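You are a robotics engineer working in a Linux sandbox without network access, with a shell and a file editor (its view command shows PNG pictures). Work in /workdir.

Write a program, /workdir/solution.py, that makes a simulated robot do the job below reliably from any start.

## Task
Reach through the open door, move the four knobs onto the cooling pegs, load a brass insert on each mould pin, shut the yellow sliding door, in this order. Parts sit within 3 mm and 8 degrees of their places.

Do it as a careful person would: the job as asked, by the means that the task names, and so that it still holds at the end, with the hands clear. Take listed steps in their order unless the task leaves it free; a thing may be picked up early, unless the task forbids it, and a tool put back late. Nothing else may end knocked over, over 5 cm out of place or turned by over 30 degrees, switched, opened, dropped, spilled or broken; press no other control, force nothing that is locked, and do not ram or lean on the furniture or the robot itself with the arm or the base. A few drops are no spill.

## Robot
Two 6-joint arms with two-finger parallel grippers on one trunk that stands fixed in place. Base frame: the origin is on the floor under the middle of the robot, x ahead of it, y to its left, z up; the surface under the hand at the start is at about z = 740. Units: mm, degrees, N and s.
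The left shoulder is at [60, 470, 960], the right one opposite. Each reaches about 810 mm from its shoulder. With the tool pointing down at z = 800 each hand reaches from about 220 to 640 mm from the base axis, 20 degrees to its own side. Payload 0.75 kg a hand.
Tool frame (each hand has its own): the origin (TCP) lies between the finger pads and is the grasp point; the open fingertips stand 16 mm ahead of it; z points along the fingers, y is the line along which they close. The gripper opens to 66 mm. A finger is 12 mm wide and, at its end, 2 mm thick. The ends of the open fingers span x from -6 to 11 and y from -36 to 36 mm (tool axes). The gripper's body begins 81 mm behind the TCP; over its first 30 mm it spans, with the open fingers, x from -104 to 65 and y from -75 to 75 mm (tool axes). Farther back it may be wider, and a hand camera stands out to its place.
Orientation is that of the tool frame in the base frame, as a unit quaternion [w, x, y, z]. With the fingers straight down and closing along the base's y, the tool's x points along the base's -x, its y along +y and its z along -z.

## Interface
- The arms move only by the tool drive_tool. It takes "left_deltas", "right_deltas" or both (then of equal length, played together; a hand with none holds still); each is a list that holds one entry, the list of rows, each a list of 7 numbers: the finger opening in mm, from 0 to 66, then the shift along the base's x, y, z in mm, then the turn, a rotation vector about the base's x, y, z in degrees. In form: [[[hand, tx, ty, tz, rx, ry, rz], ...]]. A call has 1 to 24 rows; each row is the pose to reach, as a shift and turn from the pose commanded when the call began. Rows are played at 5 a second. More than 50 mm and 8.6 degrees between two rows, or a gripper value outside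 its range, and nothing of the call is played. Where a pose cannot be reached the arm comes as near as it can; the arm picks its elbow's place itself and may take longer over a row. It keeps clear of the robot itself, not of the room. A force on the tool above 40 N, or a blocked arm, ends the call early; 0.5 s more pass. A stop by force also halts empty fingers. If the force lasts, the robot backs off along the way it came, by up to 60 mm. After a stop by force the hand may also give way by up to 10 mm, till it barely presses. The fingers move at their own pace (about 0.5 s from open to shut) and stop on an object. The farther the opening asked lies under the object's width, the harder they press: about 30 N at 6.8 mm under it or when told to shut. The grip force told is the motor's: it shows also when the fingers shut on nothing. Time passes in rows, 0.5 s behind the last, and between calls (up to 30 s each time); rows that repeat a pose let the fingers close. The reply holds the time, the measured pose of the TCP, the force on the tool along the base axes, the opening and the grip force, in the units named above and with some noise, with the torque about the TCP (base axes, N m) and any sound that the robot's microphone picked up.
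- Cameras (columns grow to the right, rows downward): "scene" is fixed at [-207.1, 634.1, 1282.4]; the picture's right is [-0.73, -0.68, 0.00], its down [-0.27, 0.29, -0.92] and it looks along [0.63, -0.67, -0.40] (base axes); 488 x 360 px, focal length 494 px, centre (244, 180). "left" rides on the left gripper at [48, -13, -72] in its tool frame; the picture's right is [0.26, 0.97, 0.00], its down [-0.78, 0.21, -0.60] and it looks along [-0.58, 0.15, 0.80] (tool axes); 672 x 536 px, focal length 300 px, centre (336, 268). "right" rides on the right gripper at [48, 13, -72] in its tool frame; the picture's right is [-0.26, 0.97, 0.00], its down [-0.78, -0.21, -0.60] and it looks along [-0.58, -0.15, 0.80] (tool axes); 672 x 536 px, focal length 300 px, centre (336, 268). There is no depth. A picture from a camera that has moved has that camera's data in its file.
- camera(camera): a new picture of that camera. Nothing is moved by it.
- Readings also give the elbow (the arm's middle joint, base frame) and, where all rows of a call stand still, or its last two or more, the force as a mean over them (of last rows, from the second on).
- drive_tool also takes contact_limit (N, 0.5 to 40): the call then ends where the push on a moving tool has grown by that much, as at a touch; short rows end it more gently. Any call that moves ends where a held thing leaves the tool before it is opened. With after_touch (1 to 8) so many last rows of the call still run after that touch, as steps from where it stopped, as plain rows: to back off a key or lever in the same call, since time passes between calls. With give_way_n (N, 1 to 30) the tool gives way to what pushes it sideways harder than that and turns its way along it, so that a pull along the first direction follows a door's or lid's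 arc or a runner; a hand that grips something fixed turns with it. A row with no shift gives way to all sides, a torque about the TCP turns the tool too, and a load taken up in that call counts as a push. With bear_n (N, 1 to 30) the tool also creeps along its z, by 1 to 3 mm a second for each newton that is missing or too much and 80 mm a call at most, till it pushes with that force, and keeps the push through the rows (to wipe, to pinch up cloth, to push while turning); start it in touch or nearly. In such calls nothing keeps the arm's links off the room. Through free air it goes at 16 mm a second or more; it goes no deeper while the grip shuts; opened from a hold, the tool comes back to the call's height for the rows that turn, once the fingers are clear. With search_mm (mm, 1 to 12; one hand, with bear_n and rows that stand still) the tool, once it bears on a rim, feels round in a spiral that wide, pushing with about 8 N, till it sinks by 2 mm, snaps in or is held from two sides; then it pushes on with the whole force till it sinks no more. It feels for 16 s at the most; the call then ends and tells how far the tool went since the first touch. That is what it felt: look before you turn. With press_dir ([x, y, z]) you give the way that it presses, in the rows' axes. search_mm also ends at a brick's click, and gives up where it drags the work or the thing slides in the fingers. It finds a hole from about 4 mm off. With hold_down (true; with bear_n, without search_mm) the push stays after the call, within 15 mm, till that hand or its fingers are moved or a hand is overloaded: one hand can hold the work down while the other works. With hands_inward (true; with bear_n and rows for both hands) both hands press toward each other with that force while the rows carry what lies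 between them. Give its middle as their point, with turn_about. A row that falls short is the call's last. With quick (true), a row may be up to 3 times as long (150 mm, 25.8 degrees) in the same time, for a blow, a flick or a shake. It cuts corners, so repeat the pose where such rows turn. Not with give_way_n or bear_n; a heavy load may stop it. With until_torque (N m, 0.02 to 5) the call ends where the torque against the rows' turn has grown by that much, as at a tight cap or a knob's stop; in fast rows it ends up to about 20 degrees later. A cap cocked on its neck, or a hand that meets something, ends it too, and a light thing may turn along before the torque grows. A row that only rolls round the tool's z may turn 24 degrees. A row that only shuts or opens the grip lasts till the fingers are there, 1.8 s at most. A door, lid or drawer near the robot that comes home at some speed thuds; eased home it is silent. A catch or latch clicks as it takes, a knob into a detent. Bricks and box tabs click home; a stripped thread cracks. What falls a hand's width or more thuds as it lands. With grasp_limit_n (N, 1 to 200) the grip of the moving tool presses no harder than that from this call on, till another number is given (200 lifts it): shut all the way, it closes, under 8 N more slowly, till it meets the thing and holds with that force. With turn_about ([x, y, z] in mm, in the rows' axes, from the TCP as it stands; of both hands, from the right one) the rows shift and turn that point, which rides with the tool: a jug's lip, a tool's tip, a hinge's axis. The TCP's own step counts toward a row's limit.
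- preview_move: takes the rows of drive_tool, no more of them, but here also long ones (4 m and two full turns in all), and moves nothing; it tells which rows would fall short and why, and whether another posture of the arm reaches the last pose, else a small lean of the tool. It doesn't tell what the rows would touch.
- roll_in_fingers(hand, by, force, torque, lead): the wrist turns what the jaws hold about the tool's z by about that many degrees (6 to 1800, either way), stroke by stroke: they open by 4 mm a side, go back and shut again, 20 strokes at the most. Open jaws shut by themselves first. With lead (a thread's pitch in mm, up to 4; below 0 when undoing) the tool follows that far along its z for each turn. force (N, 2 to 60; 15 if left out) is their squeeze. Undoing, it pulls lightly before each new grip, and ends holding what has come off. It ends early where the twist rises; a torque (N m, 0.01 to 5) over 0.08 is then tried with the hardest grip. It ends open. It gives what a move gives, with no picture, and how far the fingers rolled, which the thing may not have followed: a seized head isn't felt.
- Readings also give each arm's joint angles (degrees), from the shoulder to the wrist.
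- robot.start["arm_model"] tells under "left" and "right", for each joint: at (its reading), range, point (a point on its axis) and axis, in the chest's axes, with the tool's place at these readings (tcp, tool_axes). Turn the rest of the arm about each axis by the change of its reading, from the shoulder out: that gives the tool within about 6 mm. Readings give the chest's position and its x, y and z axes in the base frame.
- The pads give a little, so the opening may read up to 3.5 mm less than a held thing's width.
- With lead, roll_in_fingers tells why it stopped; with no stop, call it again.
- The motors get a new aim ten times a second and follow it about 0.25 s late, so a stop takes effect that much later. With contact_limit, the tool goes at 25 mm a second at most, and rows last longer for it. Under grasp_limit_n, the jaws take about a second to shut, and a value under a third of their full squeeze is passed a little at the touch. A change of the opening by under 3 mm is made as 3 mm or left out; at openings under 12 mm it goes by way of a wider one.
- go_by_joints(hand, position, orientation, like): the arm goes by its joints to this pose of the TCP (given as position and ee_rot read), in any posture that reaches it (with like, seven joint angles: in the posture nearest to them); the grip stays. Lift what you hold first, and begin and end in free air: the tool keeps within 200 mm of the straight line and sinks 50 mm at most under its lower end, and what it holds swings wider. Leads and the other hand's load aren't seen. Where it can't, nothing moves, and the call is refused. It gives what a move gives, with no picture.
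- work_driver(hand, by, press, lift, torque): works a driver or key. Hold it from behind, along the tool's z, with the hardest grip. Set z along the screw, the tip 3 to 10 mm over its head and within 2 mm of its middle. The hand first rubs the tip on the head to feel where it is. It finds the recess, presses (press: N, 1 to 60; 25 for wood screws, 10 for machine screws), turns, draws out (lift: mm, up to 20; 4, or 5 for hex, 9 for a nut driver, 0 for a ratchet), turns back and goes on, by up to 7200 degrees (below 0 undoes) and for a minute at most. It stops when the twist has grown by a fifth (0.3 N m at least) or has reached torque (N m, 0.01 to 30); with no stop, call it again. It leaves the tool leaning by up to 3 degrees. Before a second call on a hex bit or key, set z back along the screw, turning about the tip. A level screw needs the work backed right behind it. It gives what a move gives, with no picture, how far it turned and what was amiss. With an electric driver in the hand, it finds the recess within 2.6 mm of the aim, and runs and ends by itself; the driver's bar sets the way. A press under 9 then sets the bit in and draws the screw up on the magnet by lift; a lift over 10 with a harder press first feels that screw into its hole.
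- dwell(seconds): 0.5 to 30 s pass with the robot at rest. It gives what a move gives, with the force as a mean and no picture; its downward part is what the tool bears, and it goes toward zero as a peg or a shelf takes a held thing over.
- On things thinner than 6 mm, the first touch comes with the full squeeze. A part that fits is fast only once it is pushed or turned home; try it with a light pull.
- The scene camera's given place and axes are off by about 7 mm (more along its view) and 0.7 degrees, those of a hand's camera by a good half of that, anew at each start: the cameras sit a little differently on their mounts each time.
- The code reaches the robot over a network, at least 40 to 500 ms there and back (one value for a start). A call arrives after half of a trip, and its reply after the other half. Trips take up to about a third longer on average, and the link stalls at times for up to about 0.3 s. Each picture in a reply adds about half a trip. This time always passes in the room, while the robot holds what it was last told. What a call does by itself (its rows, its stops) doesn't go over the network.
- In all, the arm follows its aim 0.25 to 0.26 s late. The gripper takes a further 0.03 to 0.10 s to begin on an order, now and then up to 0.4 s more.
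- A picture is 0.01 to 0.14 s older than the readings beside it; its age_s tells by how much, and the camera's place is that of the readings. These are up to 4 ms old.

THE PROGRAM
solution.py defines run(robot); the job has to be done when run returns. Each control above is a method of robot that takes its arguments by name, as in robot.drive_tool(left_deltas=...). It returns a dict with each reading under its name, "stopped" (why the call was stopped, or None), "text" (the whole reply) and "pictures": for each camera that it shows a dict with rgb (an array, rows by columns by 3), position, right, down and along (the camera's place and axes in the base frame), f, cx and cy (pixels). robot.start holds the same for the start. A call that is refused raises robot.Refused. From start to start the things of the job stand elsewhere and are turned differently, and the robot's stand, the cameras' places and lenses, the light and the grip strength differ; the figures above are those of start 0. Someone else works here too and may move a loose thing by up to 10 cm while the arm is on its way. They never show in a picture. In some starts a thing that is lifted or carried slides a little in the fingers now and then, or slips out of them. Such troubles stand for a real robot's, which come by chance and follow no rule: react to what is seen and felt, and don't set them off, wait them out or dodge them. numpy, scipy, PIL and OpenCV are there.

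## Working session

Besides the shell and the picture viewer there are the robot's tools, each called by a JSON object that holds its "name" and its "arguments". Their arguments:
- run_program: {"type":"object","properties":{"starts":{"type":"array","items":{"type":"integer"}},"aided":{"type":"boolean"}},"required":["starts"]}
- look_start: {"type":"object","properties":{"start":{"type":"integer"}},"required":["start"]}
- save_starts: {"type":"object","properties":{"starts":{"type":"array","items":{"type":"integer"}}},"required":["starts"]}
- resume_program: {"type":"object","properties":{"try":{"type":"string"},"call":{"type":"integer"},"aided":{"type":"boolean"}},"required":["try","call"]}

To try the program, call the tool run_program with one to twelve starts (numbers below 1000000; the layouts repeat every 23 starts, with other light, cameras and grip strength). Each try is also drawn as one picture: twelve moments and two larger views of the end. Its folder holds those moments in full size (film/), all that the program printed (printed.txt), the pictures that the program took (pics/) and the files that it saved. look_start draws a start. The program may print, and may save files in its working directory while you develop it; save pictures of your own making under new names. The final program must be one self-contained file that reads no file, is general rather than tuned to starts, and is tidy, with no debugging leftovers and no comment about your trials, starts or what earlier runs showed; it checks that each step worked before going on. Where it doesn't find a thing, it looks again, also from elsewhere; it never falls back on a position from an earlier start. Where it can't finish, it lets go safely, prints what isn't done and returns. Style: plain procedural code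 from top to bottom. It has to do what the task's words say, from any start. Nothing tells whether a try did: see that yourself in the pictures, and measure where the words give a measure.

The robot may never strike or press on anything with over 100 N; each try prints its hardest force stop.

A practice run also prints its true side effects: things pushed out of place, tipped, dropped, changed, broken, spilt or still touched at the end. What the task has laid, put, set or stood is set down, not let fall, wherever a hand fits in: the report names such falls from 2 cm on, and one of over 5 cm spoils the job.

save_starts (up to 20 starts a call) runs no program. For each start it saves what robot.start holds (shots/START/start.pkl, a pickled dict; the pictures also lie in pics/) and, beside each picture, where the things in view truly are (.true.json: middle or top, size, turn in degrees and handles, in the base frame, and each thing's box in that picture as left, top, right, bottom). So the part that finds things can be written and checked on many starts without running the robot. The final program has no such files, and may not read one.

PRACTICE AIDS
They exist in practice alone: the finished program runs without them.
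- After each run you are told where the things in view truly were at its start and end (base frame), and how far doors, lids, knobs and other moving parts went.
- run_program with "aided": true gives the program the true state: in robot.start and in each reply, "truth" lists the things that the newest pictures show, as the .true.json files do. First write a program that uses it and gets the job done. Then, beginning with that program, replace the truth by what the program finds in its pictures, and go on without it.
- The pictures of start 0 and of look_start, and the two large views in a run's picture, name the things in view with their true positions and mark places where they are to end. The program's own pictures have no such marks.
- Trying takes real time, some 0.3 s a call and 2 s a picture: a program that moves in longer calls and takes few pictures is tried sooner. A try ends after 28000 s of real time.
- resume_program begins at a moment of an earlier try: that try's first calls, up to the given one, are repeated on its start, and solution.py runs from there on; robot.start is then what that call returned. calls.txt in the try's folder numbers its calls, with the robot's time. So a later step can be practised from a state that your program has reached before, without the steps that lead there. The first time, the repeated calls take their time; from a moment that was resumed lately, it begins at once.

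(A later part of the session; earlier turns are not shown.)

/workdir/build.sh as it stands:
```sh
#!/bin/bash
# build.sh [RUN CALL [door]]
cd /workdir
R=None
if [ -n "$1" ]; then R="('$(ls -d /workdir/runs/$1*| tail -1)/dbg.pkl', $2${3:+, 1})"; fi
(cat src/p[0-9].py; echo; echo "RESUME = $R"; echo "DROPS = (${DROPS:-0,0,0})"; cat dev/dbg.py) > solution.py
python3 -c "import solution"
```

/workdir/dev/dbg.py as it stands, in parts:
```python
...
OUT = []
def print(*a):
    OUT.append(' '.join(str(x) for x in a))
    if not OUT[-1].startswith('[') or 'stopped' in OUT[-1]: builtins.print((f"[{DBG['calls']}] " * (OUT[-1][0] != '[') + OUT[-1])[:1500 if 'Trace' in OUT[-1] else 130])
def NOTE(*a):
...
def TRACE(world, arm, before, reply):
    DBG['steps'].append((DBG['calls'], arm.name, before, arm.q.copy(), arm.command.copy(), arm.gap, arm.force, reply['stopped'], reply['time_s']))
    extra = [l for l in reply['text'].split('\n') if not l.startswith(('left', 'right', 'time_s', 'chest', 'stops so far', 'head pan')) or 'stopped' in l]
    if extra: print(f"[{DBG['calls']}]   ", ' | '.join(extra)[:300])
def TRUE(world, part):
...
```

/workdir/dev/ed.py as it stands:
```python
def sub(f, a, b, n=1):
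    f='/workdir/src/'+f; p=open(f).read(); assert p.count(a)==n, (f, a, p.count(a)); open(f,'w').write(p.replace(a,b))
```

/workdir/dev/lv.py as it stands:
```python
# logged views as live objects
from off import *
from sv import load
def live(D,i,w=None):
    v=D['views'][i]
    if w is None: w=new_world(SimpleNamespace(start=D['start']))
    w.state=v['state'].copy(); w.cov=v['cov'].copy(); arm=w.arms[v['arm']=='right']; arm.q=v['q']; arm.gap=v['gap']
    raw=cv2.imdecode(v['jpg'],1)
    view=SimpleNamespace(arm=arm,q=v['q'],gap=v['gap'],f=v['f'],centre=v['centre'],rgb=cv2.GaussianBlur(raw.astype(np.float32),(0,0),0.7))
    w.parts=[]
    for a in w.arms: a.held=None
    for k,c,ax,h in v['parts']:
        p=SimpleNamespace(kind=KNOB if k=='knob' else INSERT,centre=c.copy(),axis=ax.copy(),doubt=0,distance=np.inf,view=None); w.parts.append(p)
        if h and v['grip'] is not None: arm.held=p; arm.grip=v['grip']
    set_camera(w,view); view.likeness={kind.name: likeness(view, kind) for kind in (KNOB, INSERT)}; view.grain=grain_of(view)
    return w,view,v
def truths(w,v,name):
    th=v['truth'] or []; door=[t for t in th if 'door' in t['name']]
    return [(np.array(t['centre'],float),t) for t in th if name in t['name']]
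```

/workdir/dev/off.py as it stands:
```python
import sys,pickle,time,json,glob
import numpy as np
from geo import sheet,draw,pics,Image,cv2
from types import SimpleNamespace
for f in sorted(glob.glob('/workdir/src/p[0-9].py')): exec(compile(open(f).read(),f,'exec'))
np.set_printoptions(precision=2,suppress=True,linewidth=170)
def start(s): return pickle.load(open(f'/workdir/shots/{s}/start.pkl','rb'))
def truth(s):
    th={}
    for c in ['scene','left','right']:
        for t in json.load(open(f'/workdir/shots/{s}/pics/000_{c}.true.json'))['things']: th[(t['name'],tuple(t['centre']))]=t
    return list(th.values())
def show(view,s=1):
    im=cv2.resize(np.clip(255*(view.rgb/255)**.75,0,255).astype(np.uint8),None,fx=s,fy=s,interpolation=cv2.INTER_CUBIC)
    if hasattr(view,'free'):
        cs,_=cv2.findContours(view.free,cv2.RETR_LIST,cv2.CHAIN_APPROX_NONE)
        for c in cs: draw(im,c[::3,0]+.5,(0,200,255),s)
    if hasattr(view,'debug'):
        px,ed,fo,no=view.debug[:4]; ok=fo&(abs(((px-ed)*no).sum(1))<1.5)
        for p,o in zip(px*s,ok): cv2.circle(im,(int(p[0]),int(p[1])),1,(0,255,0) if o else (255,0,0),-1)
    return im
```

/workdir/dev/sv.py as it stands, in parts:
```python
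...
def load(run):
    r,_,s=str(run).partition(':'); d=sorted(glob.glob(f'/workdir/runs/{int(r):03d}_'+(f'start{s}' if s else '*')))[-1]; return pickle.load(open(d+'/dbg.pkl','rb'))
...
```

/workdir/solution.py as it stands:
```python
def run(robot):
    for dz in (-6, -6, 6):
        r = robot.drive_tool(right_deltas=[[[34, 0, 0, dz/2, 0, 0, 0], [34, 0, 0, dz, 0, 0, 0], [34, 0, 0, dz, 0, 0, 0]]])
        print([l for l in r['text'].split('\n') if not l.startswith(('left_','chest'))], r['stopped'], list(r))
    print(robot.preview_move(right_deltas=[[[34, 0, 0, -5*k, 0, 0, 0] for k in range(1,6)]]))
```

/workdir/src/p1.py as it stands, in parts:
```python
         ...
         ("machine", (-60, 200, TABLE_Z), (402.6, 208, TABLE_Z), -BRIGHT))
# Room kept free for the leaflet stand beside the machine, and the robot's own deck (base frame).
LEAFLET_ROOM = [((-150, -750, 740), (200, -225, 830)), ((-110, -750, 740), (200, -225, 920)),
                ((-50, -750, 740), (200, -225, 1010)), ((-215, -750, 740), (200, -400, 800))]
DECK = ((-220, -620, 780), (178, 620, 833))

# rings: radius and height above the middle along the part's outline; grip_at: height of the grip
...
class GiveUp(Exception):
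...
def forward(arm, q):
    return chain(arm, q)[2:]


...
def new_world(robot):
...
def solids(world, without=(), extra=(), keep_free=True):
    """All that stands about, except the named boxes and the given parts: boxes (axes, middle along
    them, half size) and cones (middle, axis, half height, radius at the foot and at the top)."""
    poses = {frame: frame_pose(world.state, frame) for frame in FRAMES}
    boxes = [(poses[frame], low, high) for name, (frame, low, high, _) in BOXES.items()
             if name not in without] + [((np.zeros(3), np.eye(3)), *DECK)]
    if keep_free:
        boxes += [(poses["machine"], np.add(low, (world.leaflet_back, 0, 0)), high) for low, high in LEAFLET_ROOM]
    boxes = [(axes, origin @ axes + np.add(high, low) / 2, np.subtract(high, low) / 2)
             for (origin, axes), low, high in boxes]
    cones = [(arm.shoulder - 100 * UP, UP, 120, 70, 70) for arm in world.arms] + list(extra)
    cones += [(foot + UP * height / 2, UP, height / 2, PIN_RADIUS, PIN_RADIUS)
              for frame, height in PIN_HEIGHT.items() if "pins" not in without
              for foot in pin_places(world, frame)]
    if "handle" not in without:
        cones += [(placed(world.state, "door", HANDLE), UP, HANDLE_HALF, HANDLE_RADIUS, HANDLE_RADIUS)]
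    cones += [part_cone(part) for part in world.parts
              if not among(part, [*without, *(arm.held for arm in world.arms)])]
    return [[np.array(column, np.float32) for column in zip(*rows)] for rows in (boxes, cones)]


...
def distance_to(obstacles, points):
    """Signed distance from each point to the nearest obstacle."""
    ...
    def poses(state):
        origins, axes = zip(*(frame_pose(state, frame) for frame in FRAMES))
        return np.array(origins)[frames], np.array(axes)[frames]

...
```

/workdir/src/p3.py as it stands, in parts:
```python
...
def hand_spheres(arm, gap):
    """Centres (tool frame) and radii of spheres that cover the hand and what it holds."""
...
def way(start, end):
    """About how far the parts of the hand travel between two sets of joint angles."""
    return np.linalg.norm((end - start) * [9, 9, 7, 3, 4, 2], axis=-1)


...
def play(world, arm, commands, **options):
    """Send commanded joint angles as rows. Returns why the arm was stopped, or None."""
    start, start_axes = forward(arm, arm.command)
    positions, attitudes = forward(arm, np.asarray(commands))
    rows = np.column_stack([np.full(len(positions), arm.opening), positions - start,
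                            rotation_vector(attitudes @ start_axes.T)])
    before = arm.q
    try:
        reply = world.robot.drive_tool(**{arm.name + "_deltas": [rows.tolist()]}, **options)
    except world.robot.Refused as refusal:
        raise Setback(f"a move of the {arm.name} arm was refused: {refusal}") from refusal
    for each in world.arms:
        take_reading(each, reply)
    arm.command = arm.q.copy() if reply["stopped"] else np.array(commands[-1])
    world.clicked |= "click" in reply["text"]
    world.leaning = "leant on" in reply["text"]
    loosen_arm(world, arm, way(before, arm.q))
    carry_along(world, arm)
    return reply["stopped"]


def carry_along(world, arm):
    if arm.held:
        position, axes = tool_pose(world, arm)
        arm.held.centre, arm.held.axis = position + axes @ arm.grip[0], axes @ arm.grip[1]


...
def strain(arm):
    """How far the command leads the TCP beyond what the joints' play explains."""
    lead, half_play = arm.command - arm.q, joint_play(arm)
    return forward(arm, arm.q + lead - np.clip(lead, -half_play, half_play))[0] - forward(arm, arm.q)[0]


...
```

```bash
cd /workdir/dev && cat > t69.py <<'EOF'
from lv import *
rows=[]
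for d in sorted(glob.glob('/workdir/runs/02[2-7]_*')):
    try: D=pickle.load(open(d+'/dbg.pkl','rb'))
    except Exception: continue
    w=new_world(SimpleNamespace(start=D['start']))
    ob=solids(w); k=len(BOXES); deck=[[c[k:k+1] for c in ob[0]],[c[:2] for c in ob[1]]]
    for c,name,before,q,cmd,gap,force,stop,t in D['steps']:
        arm=w.arms[name=='right']; arm.q=q; arm.command=cmd
        p,ax=forward(arm,cmd); C,R=hand_spheres(arm,gap); dd=distance_to(deck,p+C@ax.T)-R; j=dd.argmin()
        if dd[j]<7: rows.append((round(float(dd[j]),1),d.split('/')[-1],c,name,C[j].round().tolist(),(p+ax@C[j]).round().tolist(),strain(arm).round().tolist(),force.round().tolist()))
seen={}
for r in sorted(rows):
    key=(r[1],r[2]//25)
    if key not in seen: seen[key]=1; print(*r)
EOF
python3 t69.py | head -50
```

```text
-11.0 027_start106 258 right [0.0, 52.0, -88.0] [195.0, 14.0, 783.0] [-6.0, -15.0, -62.0] [0.0, -1.0, 1.0]
-8.1 027_start106 249 right [0.0, 52.0, -88.0] [198.0, 22.0, 833.0] [-2.0, -1.0, -11.0] [-1.0, -1.0, 2.0]
-3.2 027_start102 347 left [0.0, 0.0, -160.0] [202.0, 56.0, 859.0] [-0.0, -0.0, -3.0] [-2.0, 3.0, 7.0]
-0.5 025_start23 174 left [0.0, -52.0, -88.0] [205.0, -141.0, 835.0] [-3.0, -1.0, -1.0] [-3.0, 13.0, 5.0]
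1.4 022_start28 256 right [0.0, 52.0, -88.0] [206.0, -199.0, 843.0] [1.0, 2.0, -5.0] [2.0, 1.0, 1.0]
1.9 025_start23 253 left [-82.0, 0.0, -112.0] [211.0, -63.0, 795.0] [-1.0, -0.0, 0.0] [-0.0, -1.0, 2.0]
2.2 027_start102 350 left [0.0, 0.0, -160.0] [202.0, 56.0, 866.0] [0.0, 0.0, 0.0] [1.0, -2.0, 0.0]
2.7 025_start23 407 right [0.0, 52.0, -88.0] [208.0, -33.0, 839.0] [0.0, 0.0, 0.0] [-2.0, -3.0, 1.0]
2.9 023_start15 147 right [0.0, -52.0, -88.0] [207.0, -294.0, 844.0] [-0.0, 1.0, -2.0] [-6.0, -6.0, 12.0]
2.9 023_start16 168 right [0.0, 52.0, -88.0] [207.0, -46.0, 842.0] [-1.0, 1.0, 0.0] [-2.0, -4.0, 2.0]
2.9 026_start32 143 left [0.0, -52.0, -88.0] [207.0, -146.0, 844.0] [-0.0, 0.0, -2.0] [-4.0, 12.0, 7.0]
3.4 027_start101 148 left [0.0, -52.0, -88.0] [208.0, -149.0, 843.0] [-0.0, 0.0, -4.0] [-3.0, 13.0, 9.0]
3.9 023_start11 107 left [0.0, -52.0, -88.0] [209.0, -127.0, 842.0] [2.0, -0.0, -1.0] [-3.0, 8.0, 4.0]
3.9 027_start105 155 left [0.0, -52.0, -88.0] [210.0, -141.0, 835.0] [-0.0, 1.0, -5.0] [-4.0, 14.0, 9.0]
4.2 027_start110 145 left [0.0, -52.0, -88.0] [210.0, -136.0, 838.0] [-3.0, -0.0, -0.0] [-4.0, 11.0, 3.0]
4.4 025_start24 139 left [0.0, -52.0, -88.0] [210.0, -137.0, 838.0] [-0.0, -1.0, -0.0] [-4.0, 15.0, 6.0]
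4.5 023_start1 105 left [0.0, -52.0, -88.0] [210.0, -126.0, 837.0] [-1.0, -0.0, -6.0] [-7.0, 18.0, 12.0]
4.5 023_start19 78 left [0.0, -52.0, -88.0] [209.0, -96.0, 841.0] [-5.0, -0.0, -5.0] [4.0, -7.0, 3.0]
4.8 023_start11 147 right [0.0, -52.0, -88.0] [210.0, -196.0, 840.0] [-0.0, 1.0, -3.0] [-4.0, -5.0, 14.0]
4.8 025_start23 319 left [-82.0, 0.0, -112.0] [213.0, 75.0, 774.0] [-0.0, 0.0, -1.0] [-2.0, 4.0, 5.0]
4.9 023_start15 150 right [0.0, -52.0, -88.0] [207.0, -296.0, 848.0] [0.0, 0.0, -0.0] [-0.0, -0.0, 1.0]
5.1 027_start102 310 left [38.0, 0.0, -105.0] [208.0, 1.0, 823.0] [-1.0, -1.0, -0.0] [-0.0, 4.0, 2.0]
5.6 027_start103 114 left [0.0, -52.0, -88.0] [211.0, -115.0, 841.0] [0.0, -1.0, -2.0] [-5.0, 14.0, 5.0]
5.9 025_start31 350 right [-82.0, 0.0, -112.0] [170.0, -281.0, 870.0] [0.0, 0.0, 0.0] [0.0, -0.0, -2.0]
6.0 025_start25 250 left [-82.0, 0.0, -112.0] [215.0, -52.0, 826.0] [0.0, 0.0, 0.0] [1.0, -1.0, 2.0]
6.1 023_start13 145 left [0.0, -52.0, -88.0] [210.0, -143.0, 845.0] [-1.0, 0.0, -6.0] [-4.0, 14.0, 10.0]
6.2 023_start18 154 left [0.0, -52.0, -88.0] [212.0, -138.0, 837.0] [-1.0, -0.0, -3.0] [-3.0, 12.0, 5.0]
6.4 025_start23 175 left [0.0, -52.0, -88.0] [211.0, -141.0, 844.0] [0.0, -1.0, 0.0] [-2.0, 5.0, -0.0]
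6.4 025_start24 329 left [-82.0, 0.0, -112.0] [213.0, 333.0, 846.0] [0.0, -0.0, 0.0] [-2.0, 3.0, 3.0]
6.7 023_start11 150 right [0.0, -52.0, -88.0] [210.0, -198.0, 846.0] [0.0, 0.0, 0.0] [-0.0, -0.0, 1.0]
6.7 025_start23 325 left [-82.0, 0.0, -112.0] [216.0, 72.0, 779.0] [-0.0, -0.0, 0.0] [0.0, 0.0, 1.0]
```

```bash
cd /workdir/dev && cat t23.py && python3 - <<'EOF'
from ed import sub
sub('p3.py','''    arm.command = arm.q.copy() if reply["stopped"] else np.array(commands[-1])
''','''    fell_short = "out of reach" in reply["text"]
    arm.command = arm.q.copy() if reply["stopped"] or fell_short else np.array(commands[-1])
''')
sub('p3.py','''    carry_along(world, arm)
    return reply["stopped"]
''','''    carry_along(world, arm)
    if fell_short and way(arm.q, commands[-1]) > 20:
        return "it does not reach"
    return reply["stopped"]
''')
s=open('dbg.py').read()
s=s.replace("or 'stopped' in l]","or 'stopped' in l or 'out of reach' in l]").replace("or 'stopped' in OUT[-1]:","or 'stopped' in OUT[-1] and 'sank' not in OUT[-1] or 'out of reach' in OUT[-1]:")
s=s.replace("' | '.join(extra)[:300])","' | '.join(extra).replace(', approached as far as the arm can','')[:300])")
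open('dbg.py','w').write(s)
EOF
time python3 t23.py 0 1 2 2>&1 | tail -30
```

```text
from off import *
def true_world(s):
    w=new_world(SimpleNamespace(start=start(s))); th=truth(s)+[t for t in truth(s+23) if s+23<40] if s+23<40 else truth(s)
    th=list({(t['name'],tuple(np.round(np.array(t['centre'])/5))):t for t in th}.values())
    d=[t for t in th if 'door' in t['name']][0]['centre']; w.state[24:26]=d[0]+81,d[1]-383.4
    for t in th:
        if 'door' in t['name'] or 'leaf' in t['name']: continue
        if any(np.linalg.norm(p.centre-t['centre'])<5 for p in w.parts): continue
        ax=UP
        if 45<t.get('tilt',0)<135: ax=about(2,t['yaw'])[:,0]
        w.parts.append(SimpleNamespace(kind=KNOB if 'knob' in t['name'] else INSERT,axis=ax,centre=np.array(t['centre'],float),t=t))
    return w
def yl(a): return round(np.degrees(np.arctan2(-a[0,1],a[1,1]))),round(np.degrees(np.arctan2(-a[2,0],-a[2,2])))
def goto(w,arm,pos,att,what):
    t=time.time(); other=other_arm(w,arm)
    other.q=inverse(other,other.shoulder+[150,60*other.side,20],hand_attitude(20*other.side,0)); other.parked=True; arm.parked=False
    g=inverse(arm,pos,att)
    LOG.clear()
    try: p=find_path(w,arm,g); pp=np.vstack([arm.q,p]); s='%d/%d(%d)m%s'%(len(p),way(pp[:-1],pp[1:]).sum(),way(arm.q,g),[int(l[1]) for l in LOG])
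    except Setback: s='NOPATH'
    arm.q=g; return '%s %s %.1fs'%(what,s,time.time()-t)
def play_out(w,kinds=(KNOB,INSERT)):
    o=np.array([*w.state[24:26],0])
    for a in w.arms: a.q=inverse(a,a.shoulder+[150,60*a.side,20],hand_attitude(20*a.side,0)); a.parked=True
    for kind in kinds:
        w.turn_of=kind
        for i in range(12):
            if not loose_parts(w,kind): break
            t=time.time(); job=next_job(w,kind); t=time.time()-t
            if job[0]==np.inf: print('   FAIL',[p.centre-o for p in loose_parts(w,kind)]); return False
            c,arm,part,att,top,target=job; arm.gap=arm.opening=part.kind.opening
            pos=grip_point(part,top)-att@GRIP_POINT; s1=goto(w,arm,pos+HOVER*UP,att,'go'); q=arm.q.copy(); was=part.centre-o
            arm.held=part; arm.gap=2*part.kind.radius-2; arm.opening=0
            arm.grip=((part.centre-pos)@att*[1,0,1],unit(top@att*([0,1,0] if abs(top@att[:,1])>.7 else [1,0,1])))
            try: tg,att2,tilt=choose_target(w,arm,target)
            except Setback as e: print('   FAIL',e); return False
            part.axis=att2@arm.grip[1]; part.centre=placed(w.state,*tg)+UP*resting_height(part.kind,part.axis)
            s2=goto(w,arm,part.centre+(HOVER+6)*UP-att2@arm.grip[0],att2,'carry'); arm.held=None
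            w.detours=0 if tg[0]!='machine' else w.detours+1
            print('  %-6s %-5s'%(part.kind.name,arm.name),was.round().astype(int),yl(att),q[3:].round().astype(int),'->',tg[0],tg[1][:2],round(tilt),yl(att2),arm.q[2:].round().astype(int),'cost %.1f %.1fs'%(c,t),s1,s2,'' if tg==target else 'CHANGED')
    return True
if __name__=='__main__':
  for s in range(int(sys.argv[1]),int(sys.argv[2])):
    w=true_world(s); print('==',s,w.state[24:26],len(w.parts),flush=True); play_out(w)
== 0 [475.  -10.4] 8
Traceback (most recent call last):
  File "/workdir/dev/t23.py", line 44, in <module>
    w=true_world(s); print('==',s,w.state[24:26],len(w.parts),flush=True); play_out(w)
                                                                           ~~~~~~~~^^^
  File "/workdir/dev/t23.py", line 32, in play_out
    pos=grip_point(part,top)-att@GRIP_POINT; s1=goto(w,arm,pos+HOVER*UP,att,'go'); q=arm.q.copy(); was=part.centre-o
                                                ~~~~^^^^^^^^^^^^^^^^^^^^^^^^^^^^^
  File "/workdir/dev/t23.py", line 18, in goto
    LOG.clear()
    ^^^
NameError: name 'LOG' is not defined
real	0m3.415s
user	0m3.085s
sys	0m0.535s
```

```bash
cd /workdir/dev && sed -i 's/^    LOG.clear()$//; s/m%s.%(len(p),way(pp\[:-1\],pp\[1:\]).sum(),way(arm.q,g),\[int(l\[1\]) for l in LOG\])/'"'"'%(len(p),way(pp[:-1],pp[1:]).sum(),way(arm.q,g))/' t23.py && (timeout 560 python3 t23.py 0 23 > /tmp/a.txt 2>&1 & sleep 8; python3 - <<'EOF'
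from ed import sub
sub('p1.py','''        boxes += [(poses["machine"], np.add(low, (world.leaflet_back, 0, 0)), high) for low, high in LEAFLET_ROOM]
''','''        boxes += [((np.zeros(3), np.eye(3)), DECK[0], np.add(DECK[1], DECK_MARGIN))]
        boxes += [(poses["machine"], np.add(low, (world.leaflet_back, 0, 0)), high)
                  for low, high in LEAFLET_ROOM]
''')
sub('p1.py','''# Room kept free for the leaflet stand beside the machine, and the robot's own deck (base frame).''','''# Room kept free for the leaflet stand beside the machine, and the robot's own deck (base frame)
# with the margin that the arms keep from it by themselves.''')
sub('p1.py','''DECK = ((-220, -620, 780), (178, 620, 833))
''','''DECK, DECK_MARGIN = ((-220, -620, 780), (178, 620, 833)), 5.0
''')
EOF
timeout 550 python3 t23.py 0 23 > /tmp/b.txt 2>&1; wait); for f in a b; do awk '/^==/{if(s)printf "%s:%d/%.0f ", s,n,c; s=$2" "; n=0;c=0} /cost/{n++; for(i=1;i<=NF;i++) if($i=="cost") c+=$(i+1)} END{print s":"n"/"c}' /tmp/$f.txt; grep -c "FAIL\|NOPATH" /tmp/$f.txt; done; grep -B3 "FAIL\|NOPATH" /tmp/b.txt | cut -c1-200 | tail -20
```

```text
0 :10/66 1 :8/23 2 :8/52 3 :8/31 4 :8/20 5 :8/60 6 :8/24 7 :7/29 8 :8/23 9 :8/33 10 :6/11 11 :8/22 12 :8/27 13 :8/22 14 :8/30 15 :8/25 16 :8/25 17 :9/71 18 :8/29 19 :8/16 20 :10/49 21 :7/18 22 :8/28.9
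0
0 :10/66 1 :8/23 2 :8/52 3 :8/31 4 :8/20 5 :8/60 6 :8/24 7 :7/29 8 :8/23 9 :8/33 10 :6/11 11 :8/22 12 :8/26 13 :8/22 14 :8/30 15 :8/25 16 :8/26 17 :9/71 18 :8/29 19 :8/17 20 :10/49 21 :7/18 22 :8/28.9
0
```

```bash
cd /workdir && ./build.sh
```

```text
(no output)
```

{"name": "run_program", "arguments": {"starts": [112,113,114,115,116,117,118,119,120,121,122], "aided": true}}

```text
start 112: the program ran to its end; ended at 783 s after 422 calls; force stops 0; side effects: none; picture: runs/029_start112/film.png
truly, at the start (base frame, mm): fluted knob middle [509.0, -72.0, 849.0], turned -83.0 degrees; brass insert middle [410.0, 149.0, 749.0], turned 167.0 degrees; fluted knob middle [483.0, -154.0, 849.0], turned -90.0 degrees; brass insert middle [333.0, 20.0, 761.0], turned -138.0 degrees; fluted knob middle [567.0, -67.0, 849.0], turned -90.0 degrees; brass insert middle [292.0, 203.0, 749.0], turned 127.0 degrees; fluted knob middle [567.0, -154.0, 849.0], turned -90.0 degrees; brass insert middle [447.0, 25.0, 763.0], turned -63.0 degrees; yellow sliding door middle [444.0, 273.0, 1003.0], slid to 395.0 (shut 0.0, open 395.0)
truly, at the end (base frame, mm): fluted knob middle [332.0, -405.0, 766.0], turned 19.0 degrees; brass insert middle [483.0, -67.0, 844.0], turned 152.0 degrees; brass insert middle [567.0, -154.0, 844.0], turned -172.0 degrees; fluted knob middle [332.0, -335.0, 766.0], turned 145.0 degrees; fluted knob middle [332.0, -265.0, 766.0], turned 11.0 degrees; brass insert middle [483.0, -153.0, 844.0], turned 53.0 degrees; yellow sliding door middle [444.0, -122.0, 1003.0], slid to -0.0 (shut 0.0, open 395.0)
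truly, parts that move: yellow sliding door slides from 0 (shut) to 395 (open) mm: 395 at the start, -0 to 395 on the way, -0 at the end
[90]    stopped in row 11 (right hand): the held thing left the tool; the commanded pose is now the measured one
[90] Setback: the knob slipped out of the fingers.
[422] Done.
[422] real 451 cpu 58

start 113: the program ran to its end; ended at 968 s after 490 calls; force stops 0; side effects: none; picture: runs/029_start113/film.png
truly, at the start (base frame, mm): fluted knob middle [452.0, 15.0, 849.0], turned -89.0 degrees; brass insert middle [284.0, 321.0, 749.0], turned 73.0 degrees; fluted knob middle [433.0, -54.0, 849.0], turned -90.0 degrees; fluted knob middle [517.0, 33.0, 849.0], turned -90.0 degrees; brass insert middle [330.0, 296.0, 749.0], turned 18.0 degrees; fluted knob middle [517.0, -54.0, 849.0], turned -90.0 degrees; brass insert middle [357.0, -76.0, 749.0], turned 84.0 degrees; yellow sliding door middle [394.0, 373.0, 1003.0], slid to 395.0 (shut 0.0, open 395.0); leaflet middle [435.0, -473.0, 873.0], turned -98.0 degrees
truly, at the end (base frame, mm): fluted knob middle [282.0, -95.0, 766.0], turned -160.0 degrees; fluted knob middle [282.0, -305.0, 766.0], turned -172.0 degrees; brass insert middle [517.0, -53.0, 844.0], turned 7.0 degrees; fluted knob middle [282.0, -165.0, 766.0], turned -141.0 degrees; fluted knob middle [282.0, -235.0, 766.0], turned -170.0 degrees; yellow sliding door middle [394.0, -22.0, 1003.0], slid to -0.0 (shut 0.0, open 395.0); leaflet middle [435.0, -473.0, 873.0], turned -98.0 degrees
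truly, parts that move: yellow sliding door slides from 0 (shut) to 395 (open) mm: 395 at the start, -0 to 395 on the way, -0 at the end
[56] Setback: not all inserts were found.
[490] Done.
[490] real 499 cpu 67

start 114: the program ran to its end; ended at 735 s after 365 calls; force stops 0; side effects: none; picture: runs/029_start114/film.png
truly, at the start (base frame, mm): fluted knob middle [455.0, 110.0, 849.0], turned -78.0 degrees; brass insert middle [354.0, 375.0, 749.0], turned 13.0 degrees; fluted knob middle [433.0, 47.0, 849.0], turned -90.0 degrees; brass insert middle [387.0, 187.0, 763.0], turned -45.0 degrees; fluted knob middle [517.0, 134.0, 849.0], turned -90.0 degrees; brass insert middle [276.0, 409.0, 749.0], turned -69.0 degrees; fluted knob middle [517.0, 47.0, 849.0], turned -90.0 degrees; brass insert middle [394.0, 78.0, 763.0], turned -52.0 degrees; yellow sliding door middle [394.0, 473.0, 1003.0], slid to 395.0 (shut 0.0, open 395.0); leaflet middle [496.0, -392.0, 873.0], turned -78.0 degrees
truly, at the end (base frame, mm): fluted knob middle [282.0, 5.0, 766.0], turned -118.0 degrees; brass insert middle [517.0, 47.0, 844.0], turned 48.0 degrees; fluted knob middle [282.0, -205.0, 766.0], turned -173.0 degrees; brass insert middle [433.0, 47.0, 844.0], turned -94.0 degrees; fluted knob middle [282.0, -65.0, 766.0], turned -130.0 degrees; brass insert middle [517.0, 134.0, 844.0], turned 27.0 degrees; fluted knob middle [282.0, -135.0, 766.0], turned -119.0 degrees; brass insert middle [433.0, 134.0, 844.0], turned -108.0 degrees; yellow sliding door middle [394.0, 78.0, 1003.0], slid to -0.0 (shut 0.0, open 395.0); leaflet middle [496.0, -392.0, 873.0], turned -78.0 degrees; sample cap middle [335.0, -690.0, 753.0], turned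 -90.0 degrees
truly, parts that move: yellow sliding door slides from 0 (shut) to 395 (open) mm: 395 at the start, 0 to 395 on the way, -0 at the end
[140] Setback: the knob has turned in the fingers.
[365] Done.
[365] real 392 cpu 46

start 115: the program ran to its end; ended at 854 s after 408 calls; force stops 0; side effects: none; picture: runs/029_start115/film.png
truly, at the start (base frame, mm): fluted knob middle [456.0, 11.0, 849.0], turned -88.0 degrees; brass insert middle [387.0, 54.0, 763.0], turned 32.0 degrees; fluted knob middle [433.0, -54.0, 849.0], turned -90.0 degrees; brass insert middle [278.0, 313.0, 749.0], turned 17.0 degrees; fluted knob middle [517.0, 33.0, 849.0], turned -90.0 degrees; brass insert middle [363.0, 145.0, 747.0], turned -91.0 degrees; fluted knob middle [517.0, -54.0, 849.0], turned -90.0 degrees; brass insert middle [268.0, -87.0, 761.0], turned -102.0 degrees; yellow sliding door middle [394.0, 373.0, 1003.0], slid to 395.0 (shut 0.0, open 395.0); leaflet middle [496.0, -494.0, 873.0], turned -96.0 degrees
truly, at the end (base frame, mm): fluted knob middle [282.0, -95.0, 766.0], turned -107.0 degrees; fluted knob middle [282.0, -235.0, 766.0], turned 177.0 degrees; fluted knob middle [282.0, -165.0, 766.0], turned -141.0 degrees; fluted knob middle [282.0, -305.0, 766.0], turned 176.0 degrees; brass insert middle [517.0, -54.0, 844.0], turned -170.0 degrees; yellow sliding door middle [394.0, -22.0, 1003.0], slid to -0.0 (shut 0.0, open 395.0); leaflet middle [496.0, -494.0, 873.0], turned -96.0 degrees
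truly, parts that move: yellow sliding door slides from 0 (shut) to 395 (open) mm: 395 at the start, -0 to 395 on the way, -0 at the end
[122]    stopped in row 9 (right hand): the held thing left the tool; the commanded pose is now the measured one
[122] Setback: the knob slipped out of the fingers.
[408] Done.
[408] real 450 cpu 55

start 116: the program ran to its end; ended at 644 s after 374 calls; force stops 0; side effects: none; picture: runs/029_start116/film.png
truly, at the start (base frame, mm): fluted knob middle [433.0, 134.0, 849.0], turned -90.0 degrees; brass insert middle [319.0, 289.0, 749.0], turned 60.0 degrees; fluted knob middle [439.0, 72.0, 849.0], turned -88.0 degrees; brass insert middle [282.0, 216.0, 761.0], turned -149.0 degrees; fluted knob middle [517.0, 134.0, 849.0], turned -90.0 degrees; brass insert middle [350.0, 374.0, 749.0], turned 70.0 degrees; fluted knob middle [517.0, 47.0, 849.0], turned -90.0 degrees; brass insert middle [271.0, 307.0, 761.0], turned 175.0 degrees; yellow sliding door middle [394.0, 473.0, 1003.0], slid to 395.0 (shut 0.0, open 395.0)
truly, at the end (base frame, mm): fluted knob middle [282.0, 5.0, 766.0], turned -110.0 degrees; brass insert middle [433.0, 47.0, 844.0], turned -5.0 degrees; fluted knob middle [282.0, -205.0, 766.0], turned 178.0 degrees; brass insert middle [433.0, 134.0, 844.0], turned -141.0 degrees; fluted knob middle [282.0, -65.0, 766.0], turned -130.0 degrees; brass insert middle [517.0, 47.0, 844.0], turned 65.0 degrees; fluted knob middle [282.0, -135.0, 766.0], turned -130.0 degrees; brass insert middle [517.0, 134.0, 844.0], turned 73.0 degrees; yellow sliding door middle [394.0, 78.0, 1003.0], slid to -0.0 (shut 0.0, open 395.0); leaflet middle [531.0, -366.0, 873.0], turned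 -79.0 degrees; sample cap middle [335.0, -690.0, 753.0], turned -90.0 degrees
truly, parts that move: yellow sliding door slides from 0 (shut) to 395 (open) mm: 395 at the start, 0 to 395 on the way, -0 at the end
[374] Done.
[374] real 369 cpu 45

start 117: the program ran to its end; ended at 624 s after 369 calls; force stops 0; side effects: none; picture: runs/029_start117/film.png
truly, at the start (base frame, mm): fluted knob middle [433.0, 83.0, 849.0], turned -90.0 degrees; brass insert middle [315.0, 331.0, 749.0], turned 151.0 degrees; fluted knob middle [433.0, -4.0, 849.0], turned -90.0 degrees; brass insert middle [368.0, 327.0, 749.0], turned -56.0 degrees; fluted knob middle [517.0, 83.0, 849.0], turned -90.0 degrees; brass insert middle [394.0, 125.0, 763.0], turned -15.0 degrees; fluted knob middle [497.0, 19.0, 849.0], turned -93.0 degrees; brass insert middle [358.0, 244.0, 747.0], turned 89.0 degrees; yellow sliding door middle [394.0, 423.0, 1003.0], slid to 395.0 (shut 0.0, open 395.0)
truly, at the end (base frame, mm): fluted knob middle [282.0, -45.0, 766.0], turned -109.0 degrees; brass insert middle [517.0, 84.0, 844.0], turned -77.0 degrees; fluted knob middle [282.0, -115.0, 766.0], turned -131.0 degrees; fluted knob middle [282.0, -185.0, 766.0], turned -103.0 degrees; brass insert middle [517.0, -3.0, 844.0], turned -143.0 degrees; yellow sliding door middle [394.0, 28.0, 1003.0], slid to -0.0 (shut 0.0, open 395.0); leaflet middle [588.0, -421.0, 873.0], turned -106.0 degrees; sample cap middle [335.0, -740.0, 753.0], turned -90.0 degrees
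truly, parts that move: yellow sliding door slides from 0 (shut) to 395 (open) mm: 395 at the start, -0 to 395 on the way, -0 at the end
[369] Done.
[369] real 360 cpu 48

start 118: the program ran to its end; ended at 645 s after 385 calls; force stops 0; side effects: none; picture: runs/029_start118/film.png
truly, at the start (base frame, mm): fluted knob middle [446.0, -89.0, 849.0], turned -95.0 degrees; brass insert middle [374.0, 75.0, 749.0], turned 127.0 degrees; fluted knob middle [433.0, -154.0, 849.0], turned -90.0 degrees; brass insert middle [276.0, -130.0, 749.0], turned -120.0 degrees; fluted knob middle [517.0, -67.0, 849.0], turned -90.0 degrees; brass insert middle [326.0, 4.0, 749.0], turned -116.0 degrees; fluted knob middle [517.0, -154.0, 849.0], turned -90.0 degrees; yellow sliding door middle [394.0, 273.0, 1003.0], slid to 395.0 (shut 0.0, open 395.0); leaflet middle [494.0, -571.0, 873.0], turned -83.0 degrees
truly, at the end (base frame, mm): fluted knob middle [282.0, -195.0, 766.0], turned -104.0 degrees; brass insert middle [433.0, -66.0, 844.0], turned 85.0 degrees; fluted knob middle [282.0, -265.0, 766.0], turned -93.0 degrees; brass insert middle [433.0, -154.0, 844.0], turned -150.0 degrees; fluted knob middle [282.0, -405.0, 766.0], turned -161.0 degrees; fluted knob middle [282.0, -335.0, 766.0], turned 180.0 degrees; brass insert middle [517.0, -67.0, 844.0], turned 111.0 degrees; yellow sliding door middle [394.0, -122.0, 1003.0], slid to -0.0 (shut 0.0, open 395.0); leaflet middle [494.0, -571.0, 873.0], turned -83.0 degrees
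truly, parts that move: yellow sliding door slides from 0 (shut) to 395 (open) mm: 395 at the start, 0 to 395 on the way, -0 at the end
[66]    stopped in row 7 (right hand): the held thing left the tool; the commanded pose is now the measured one
[66] Setback: the knob slipped out of the fingers.
[385] Done.
[385] real 364 cpu 49

start 119: the program ran to its end; ended at 866 s after 502 calls; force stops 0; side effects: none; picture: runs/029_start119/film.png
truly, at the start (base frame, mm): fluted knob middle [509.0, -71.0, 849.0], turned -94.0 degrees; brass insert middle [406.0, 36.0, 749.0], turned 45.0 degrees; fluted knob middle [483.0, -153.0, 849.0], turned -90.0 degrees; brass insert middle [388.0, -146.0, 749.0], turned 57.0 degrees; fluted knob middle [567.0, -66.0, 849.0], turned -90.0 degrees; brass insert middle [308.0, 83.0, 761.0], turned -49.0 degrees; fluted knob middle [567.0, -153.0, 849.0], turned -90.0 degrees; brass insert middle [305.0, 216.0, 749.0], turned -94.0 degrees; yellow sliding door middle [444.0, 273.0, 1003.0], slid to 395.0 (shut 0.0, open 395.0)
truly, at the end (base frame, mm): fluted knob middle [332.0, -335.0, 766.0], turned -152.0 degrees; brass insert middle [567.0, -66.0, 844.0], turned 57.0 degrees; fluted knob middle [332.0, -194.0, 766.0], turned -81.0 degrees; brass insert middle [483.0, -154.0, 844.0], turned 59.0 degrees; fluted knob middle [332.0, -265.0, 766.0], turned 150.0 degrees; brass insert middle [567.0, -153.0, 844.0], turned -70.0 degrees; fluted knob middle [333.0, -405.0, 766.0], turned -150.0 degrees; brass insert middle [483.0, -66.0, 844.0], turned 148.0 degrees; yellow sliding door middle [444.0, -122.0, 1003.0], slid to -0.0 (shut 0.0, open 395.0); leaflet middle [582.0, -578.0, 873.0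], turned -101.0 degrees
truly, parts that move: yellow sliding door slides from 0 (shut) to 395 (open) mm: 395 at the start, -0 to 395 on the way, -0 at the end
[47] Setback: the knob is not where it was.
[499] Giving up: the door is not shut.
[502] Not done: the door is not shut.
[502] real 439 cpu 52

start 120: the program ran to its end; ended at 1346 s after 583 calls; force stops 0; side effects: none; picture: runs/029_start120/film.png
truly, at the start (base frame, mm): fluted knob middle [483.0, -67.0, 849.0], turned -90.0 degrees; brass insert middle [310.0, 208.0, 749.0], turned -126.0 degrees; fluted knob middle [483.0, -154.0, 849.0], turned -90.0 degrees; brass insert middle [325.0, -71.0, 749.0], turned 147.0 degrees; fluted knob middle [549.0, -85.0, 849.0], turned -101.0 degrees; brass insert middle [363.0, -13.0, 747.0], turned -90.0 degrees; fluted knob middle [567.0, -154.0, 849.0], turned -90.0 degrees; yellow sliding door middle [444.0, 273.0, 1003.0], slid to 395.0 (shut 0.0, open 395.0)
truly, at the end (base frame, mm): fluted knob middle [332.0, -195.0, 766.0], turned -165.0 degrees; fluted knob middle [332.0, -265.0, 766.0], turned -35.0 degrees; brass insert middle [567.0, -154.0, 844.0], turned 153.0 degrees; fluted knob middle [332.0, -405.0, 766.0], turned -171.0 degrees; fluted knob middle [332.0, -335.0, 766.0], turned -180.0 degrees; brass insert middle [567.0, -67.0, 844.0], turned 156.0 degrees; yellow sliding door middle [444.0, -122.0, 1003.0], slid to -0.0 (shut 0.0, open 395.0); leaflet middle [577.0, -575.0, 873.0], turned -89.0 degrees
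truly, parts that move: yellow sliding door slides from 0 (shut) to 395 (open) mm: 395 at the start, -0 to 395 on the way, -0 at the end
[50] Setback: not all inserts were found.
[205] Setback: the insert is not where it was.
[244] Setback: not all inserts were found.
[332]    stopped in row 6 (right hand): the held thing left the tool; the commanded pose is now the measured one
[332] Setback: the insert slipped out of the fingers.
[375] Setback: not all inserts were found.
[583] Done.
[583] real 662 cpu 95

start 121: the program ran to its end; ended at 814 s after 386 calls; force stops 0; side effects: none; picture: runs/029_start121/film.png
truly, at the start (base frame, mm): fluted knob middle [458.0, 14.0, 849.0], turned -97.0 degrees; brass insert middle [355.0, 304.0, 749.0], turned 125.0 degrees; fluted knob middle [433.0, -53.0, 849.0], turned -90.0 degrees; brass insert middle [327.0, 183.0, 749.0], turned 99.0 degrees; fluted knob middle [517.0, 34.0, 849.0], turned -90.0 degrees; brass insert middle [348.0, 149.0, 749.0], turned 170.0 degrees; fluted knob middle [517.0, -53.0, 849.0], turned -90.0 degrees; brass insert middle [346.0, 59.0, 749.0], turned -19.0 degrees; yellow sliding door middle [394.0, 373.0, 1003.0], slid to 395.0 (shut 0.0, open 395.0)
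truly, at the end (base frame, mm): fluted knob middle [282.0, -95.0, 766.0], turned -111.0 degrees; brass insert middle [517.0, -53.0, 844.0], turned 63.0 degrees; fluted knob middle [282.0, -165.0, 766.0], turned -58.0 degrees; fluted knob middle [282.0, -235.0, 766.0], turned 137.0 degrees; fluted knob middle [282.0, -305.0, 766.0], turned -141.0 degrees; yellow sliding door middle [394.0, -22.0, 1003.0], slid to -0.0 (shut 0.0, open 395.0); leaflet middle [477.0, -487.0, 873.0], turned -101.0 degrees
truly, parts that move: yellow sliding door slides from 0 (shut) to 395 (open) mm: 395 at the start, -0 to 395 on the way, -0 at the end
[22]    stopped in row 8 (left hand): the held thing left the tool; the commanded pose is now the measured one
[22] Setback: the knob slipped out of the fingers.
[386] Done.
[386] real 432 cpu 47

start 122: the program ran to its end; ended at 973 s after 488 calls; force stops 0; side effects: none; picture: runs/029_start122/film.png
truly, at the start (base frame, mm): fluted knob middle [451.0, -43.0, 849.0], turned -88.0 degrees; brass insert middle [324.0, 37.0, 749.0], turned 90.0 degrees; fluted knob middle [433.0, -104.0, 849.0], turned -90.0 degrees; fluted knob middle [517.0, -17.0, 849.0], turned -90.0 degrees; brass insert middle [392.0, 111.0, 763.0], turned -8.0 degrees; fluted knob middle [517.0, -104.0, 849.0], turned -90.0 degrees; brass insert middle [340.0, -134.0, 749.0], turned 50.0 degrees; yellow sliding door middle [394.0, 323.0, 1003.0], slid to 395.0 (shut 0.0, open 395.0)
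truly, at the end (base frame, mm): fluted knob middle [282.0, -145.0, 766.0], turned -139.0 degrees; fluted knob middle [282.0, -215.0, 766.0], turned -70.0 degrees; brass insert middle [517.0, -17.0, 844.0], turned 141.0 degrees; fluted knob middle [282.0, -355.0, 766.0], turned -170.0 degrees; fluted knob middle [282.0, -285.0, 766.0], turned 180.0 degrees; yellow sliding door middle [394.0, -72.0, 1003.0], slid to -0.0 (shut 0.0, open 395.0); leaflet middle [485.0, -544.0, 873.0], turned -92.0 degrees
truly, parts that move: yellow sliding door slides from 0 (shut) to 395 (open) mm: 395 at the start, -0 to 395 on the way, -0 at the end
[55] Setback: not all inserts were found.
[398] Setback: the insert is not where it was.
[488] Done.
[488] real 530 cpu 76
```

```bash
cd /workdir/dev && python3 verify.py 29; awk -F'[][]' '$2>=345' ../runs/029_start119/log.txt | cut -c1-170 | head -50
```

```text
029_start112  insert 0.3/0 0.2/0 0.3/0 1.0/0 knob 0.4/0 0.4/0 0.4/0 0.4/0 F [(26, 389), (24, 410), (24, 385), (23, 390)] leant 0 thud 0
029_start113  insert 0.3/0 1.0/0 0.8/0 0.2/0 knob 0.4/0 0.4/0 0.4/0 0.4/0 F [(25, 478), (22, 395), (20, 397), (18, 393)] leant 0 thud 0
029_start114  insert 0.8/0 1.0/0 0.8/0 1.0/0 knob 0.4/0 0.4/0 0.4/0 0.4/0 F [(16, 157), (15, 42), (13, 128), (13, 113)] leant 0 thud 0
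029_start115  insert 0.8/0 0.2/0 0.8/0 0.2/0 knob 0.4/0 0.4/0 0.4/0 0.4/0 F [(24, 193), (20, 192), (20, 152), (16, 194)] leant 0 thud 0
029_start116  insert 0.8/0 1.0/0 0.8/0 1.0/0 knob 0.4/0 0.4/0 0.4/0 0.4/0 F [(21, 127), (16, 362), (14, 282), (14, 212)] leant 0 thud 0
029_start117  insert 0.8/0 1.0/0 0.8/0 1.0/0 knob 0.4/0 0.4/0 0.4/0 0.4/0 F [(20, 357), (20, 152), (16, 358), (16, 37)] leant 0 thud 0
029_start118  insert 0.3/0 1.0/0 0.8/0 0.2/0 knob 0.4/0 0.4/0 0.4/0 0.4/0 F [(23, 377), (21, 372), (20, 376), (20, 374)] leant 0 thud 0
029_start119  insert 0.8/0 1.0/0 0.8/0 0.2/0 knob 1.4/0 0.4/0 0.4/0 1.1/0 F [(27, 404), (25, 447), (25, 359), (24, 337)] leant 0 thud 0
029_start120  insert 0.3/0 0.2/0 0.3/0 0.2/0 knob 0.4/0 0.4/0 0.4/0 0.4/0 F [(22, 570), (21, 575), (21, 572), (20, 576)] leant 0 thud 0
029_start121  insert 0.8/0 1.0/0 0.8/180 0.2/0 knob 0.4/0 0.4/0 0.4/0 0.4/0 F [(26, 374), (22, 324), (18, 375), (18, 330)] leant 0 thud 0
029_start122  insert 0.3/0 0.2/0 0.3/0 1.0/0 knob 0.4/0 0.4/0 0.4/0 0.4/0 F [(19, 455), (19, 192), (18, 158), (17, 457)] leant 0 thud 0
[347] view 73 right 12/21 0/0 88/89 16/23 34/38 K4 I4
[347] door seen False -0.7
[347] door right [ 0.6 -0.1 -0.8] 14.3 -0.7
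[351] view 74 right 54/55 0/0 0/0 0/0 86/90 K4 I4
[356] gap 15.8
[359] slid -2.2 [16.4 16.9 -9.7] 15.8 False
[363] view 75 right 54/54 0/0 0/0 0/0 41/89 K4 I4
[369] view 76 right 12/21 0/0 89/89 17/23 30/38 K4 I4
[369] door seen False -1.1
[369] door right [ 0.6 -0.1 -0.8] 13.9 -1.1
[374] view 77 right 55/56 0/0 0/0 0/0 86/90 K4 I4
[379] gap 15.8
[382] slid -1.7 [15.8 16.2 -0.5] 15.8 False
[386] view 78 right 54/54 0/0 0/0 0/0 42/88 K4 I4
[391] view 79 right 12/20 0/0 90/90 17/23 27/37 K4 I4
[391] door seen False -1.1
[391] door right [ 0.6 -0.1 -0.8] 13.9 -1.1
[396] view 80 right 55/56 0/0 0/0 0/0 86/90 K4 I4
[401] gap 15.8
[404] slid -2.0 [20.5 17.7 -2.8] 15.8 False
[408] view 81 right 54/55 0/0 0/0 0/0 41/90 K4 I4
[413] view 82 right 12/20 0/0 89/89 17/23 24/37 K4 I4
[413] door seen False -1.0
[413] door right [ 0.6 -0.1 -0.8] 14.0 -1.0
[417] view 83 right 54/56 0/0 1/1 0/0 86/90 K4 I4
[422] gap 15.8
[425] slid -1.7 [15.3 15.9 -1.1] 15.8 False
[429] view 84 right 54/55 0/0 0/0 0/0 37/89 K4 I4
[435] view 85 right 12/22 0/0 88/88 16/23 25/37 K4 I4
[435] door seen False -1.1
[435] door right [ 0.6 -0.1 -0.8] 13.9 -1.1
[439] view 86 right 54/56 0/0 3/3 0/0 88/92 K4 I4
[444] gap 15.8
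[447] slid -1.8 [17.6 17.  -1.7] 15.8 False
[451] view 87 right 54/54 0/0 0/0 0/0 38/89 K4 I4
[456] view 88 right 12/21 0/0 89/89 17/24 26/38 K4 I4
[456] door seen False -1.2
[456] door right [ 0.6 -0.1 -0.8] 13.8 -1.2
[460] view 89 right 54/56 0/0 2/2 0/0 87/91 K4 I4
[465] gap 15.8
[468] slid -2.1 [16.1 16.2 -1. ] 15.8 False
[472] view 90 right 54/54 0/0 0/0 0/0 43/88 K4 I4
[477] view 91 right 12/21 0/0 89/89 17/24 22/35 K4 I4
[477] door seen False -1.1
[477] door right [ 0.6 -0.1 -0.8] 13.9 -1.1
[482] view 92 right 55/56 0/0 0/0 0/0 86/90 K4 I4
[487] gap 15.8
[490] slid -2.4 [14.6 15.3 -0.4] 15.8 False
[494] view 93 right 55/55 0/0 0/0 0/0 40/88 K4 I4
[499] view 94 right 12/21 0/0 90/90 17/23 22/38 K4 I4
```

```bash
cd /workdir/dev && awk -F'[][]' '$2>=315 && $2<=347' ../runs/029_start119/log.txt | cut -c1-170; python3 sv.py 29:119 72 73 74 75 >/dev/null; grep -h -B3 "door seen" ../runs/02[79]_*/log.txt | grep view | awk '{printf "%s ", $9} NR%2==0{printf "| "}'
```

```text
[318] view 71 right 51/77 102/114 0/0 0/0 96/96 K4 I4
[323] gap 15.8
[336]    heard: click
[337] slid 2.1 [ 12.8  11.7 -17.3] 15.8 True
[341] view 72 right 63/63 0/0 0/0 0/0 26/26 K4 I4
[347] view 73 right 12/21 0/0 88/89 16/23 34/38 K4 I4
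[347] door seen False -0.7
[347] door right [ 0.6 -0.1 -0.8] 14.3 -0.7
93/93 61/61 | 90/90 61/61 | 109/110 79/91 | 80/100 103/103 | 108/110 86/86 | 40/40 61/62 | 124/125 81/81 | 90/91 64/65 | 91/91 56/56 | 47/87 60/60 | 32/32 80/81 | 39/39 62/63 | 115/116 84/84 | 42/42 61/62 | 91/91 83/85 | 85/86 19/20 | 87/88 60/60 | 91/91 60/60 | 31/32 53/53 | 29/29 37/45 | 37/89 41/44 | 90/90 75/87 | 90/93 31/31 | 92/92 58/58 | 64/67 80/80 | 91/91 61/61 | 62/108 58/58 | 84/100 56/56 | 30/30 58/58 | 26/26 34/38 | 41/89 30/38 | 42/88 27/37 | 41/90 24/37 | 37/89 25/37 | 38/89 26/38 | 43/88 22/35 | 40/88 22/38 | 70/81 82/83 | 122/141 87/87 | 29/29 58/58 | 90/90 59/59 | 118/121 73/83 | 108/111 119/119 | 115/118 69/81 | 41/41 60/61 | 
```

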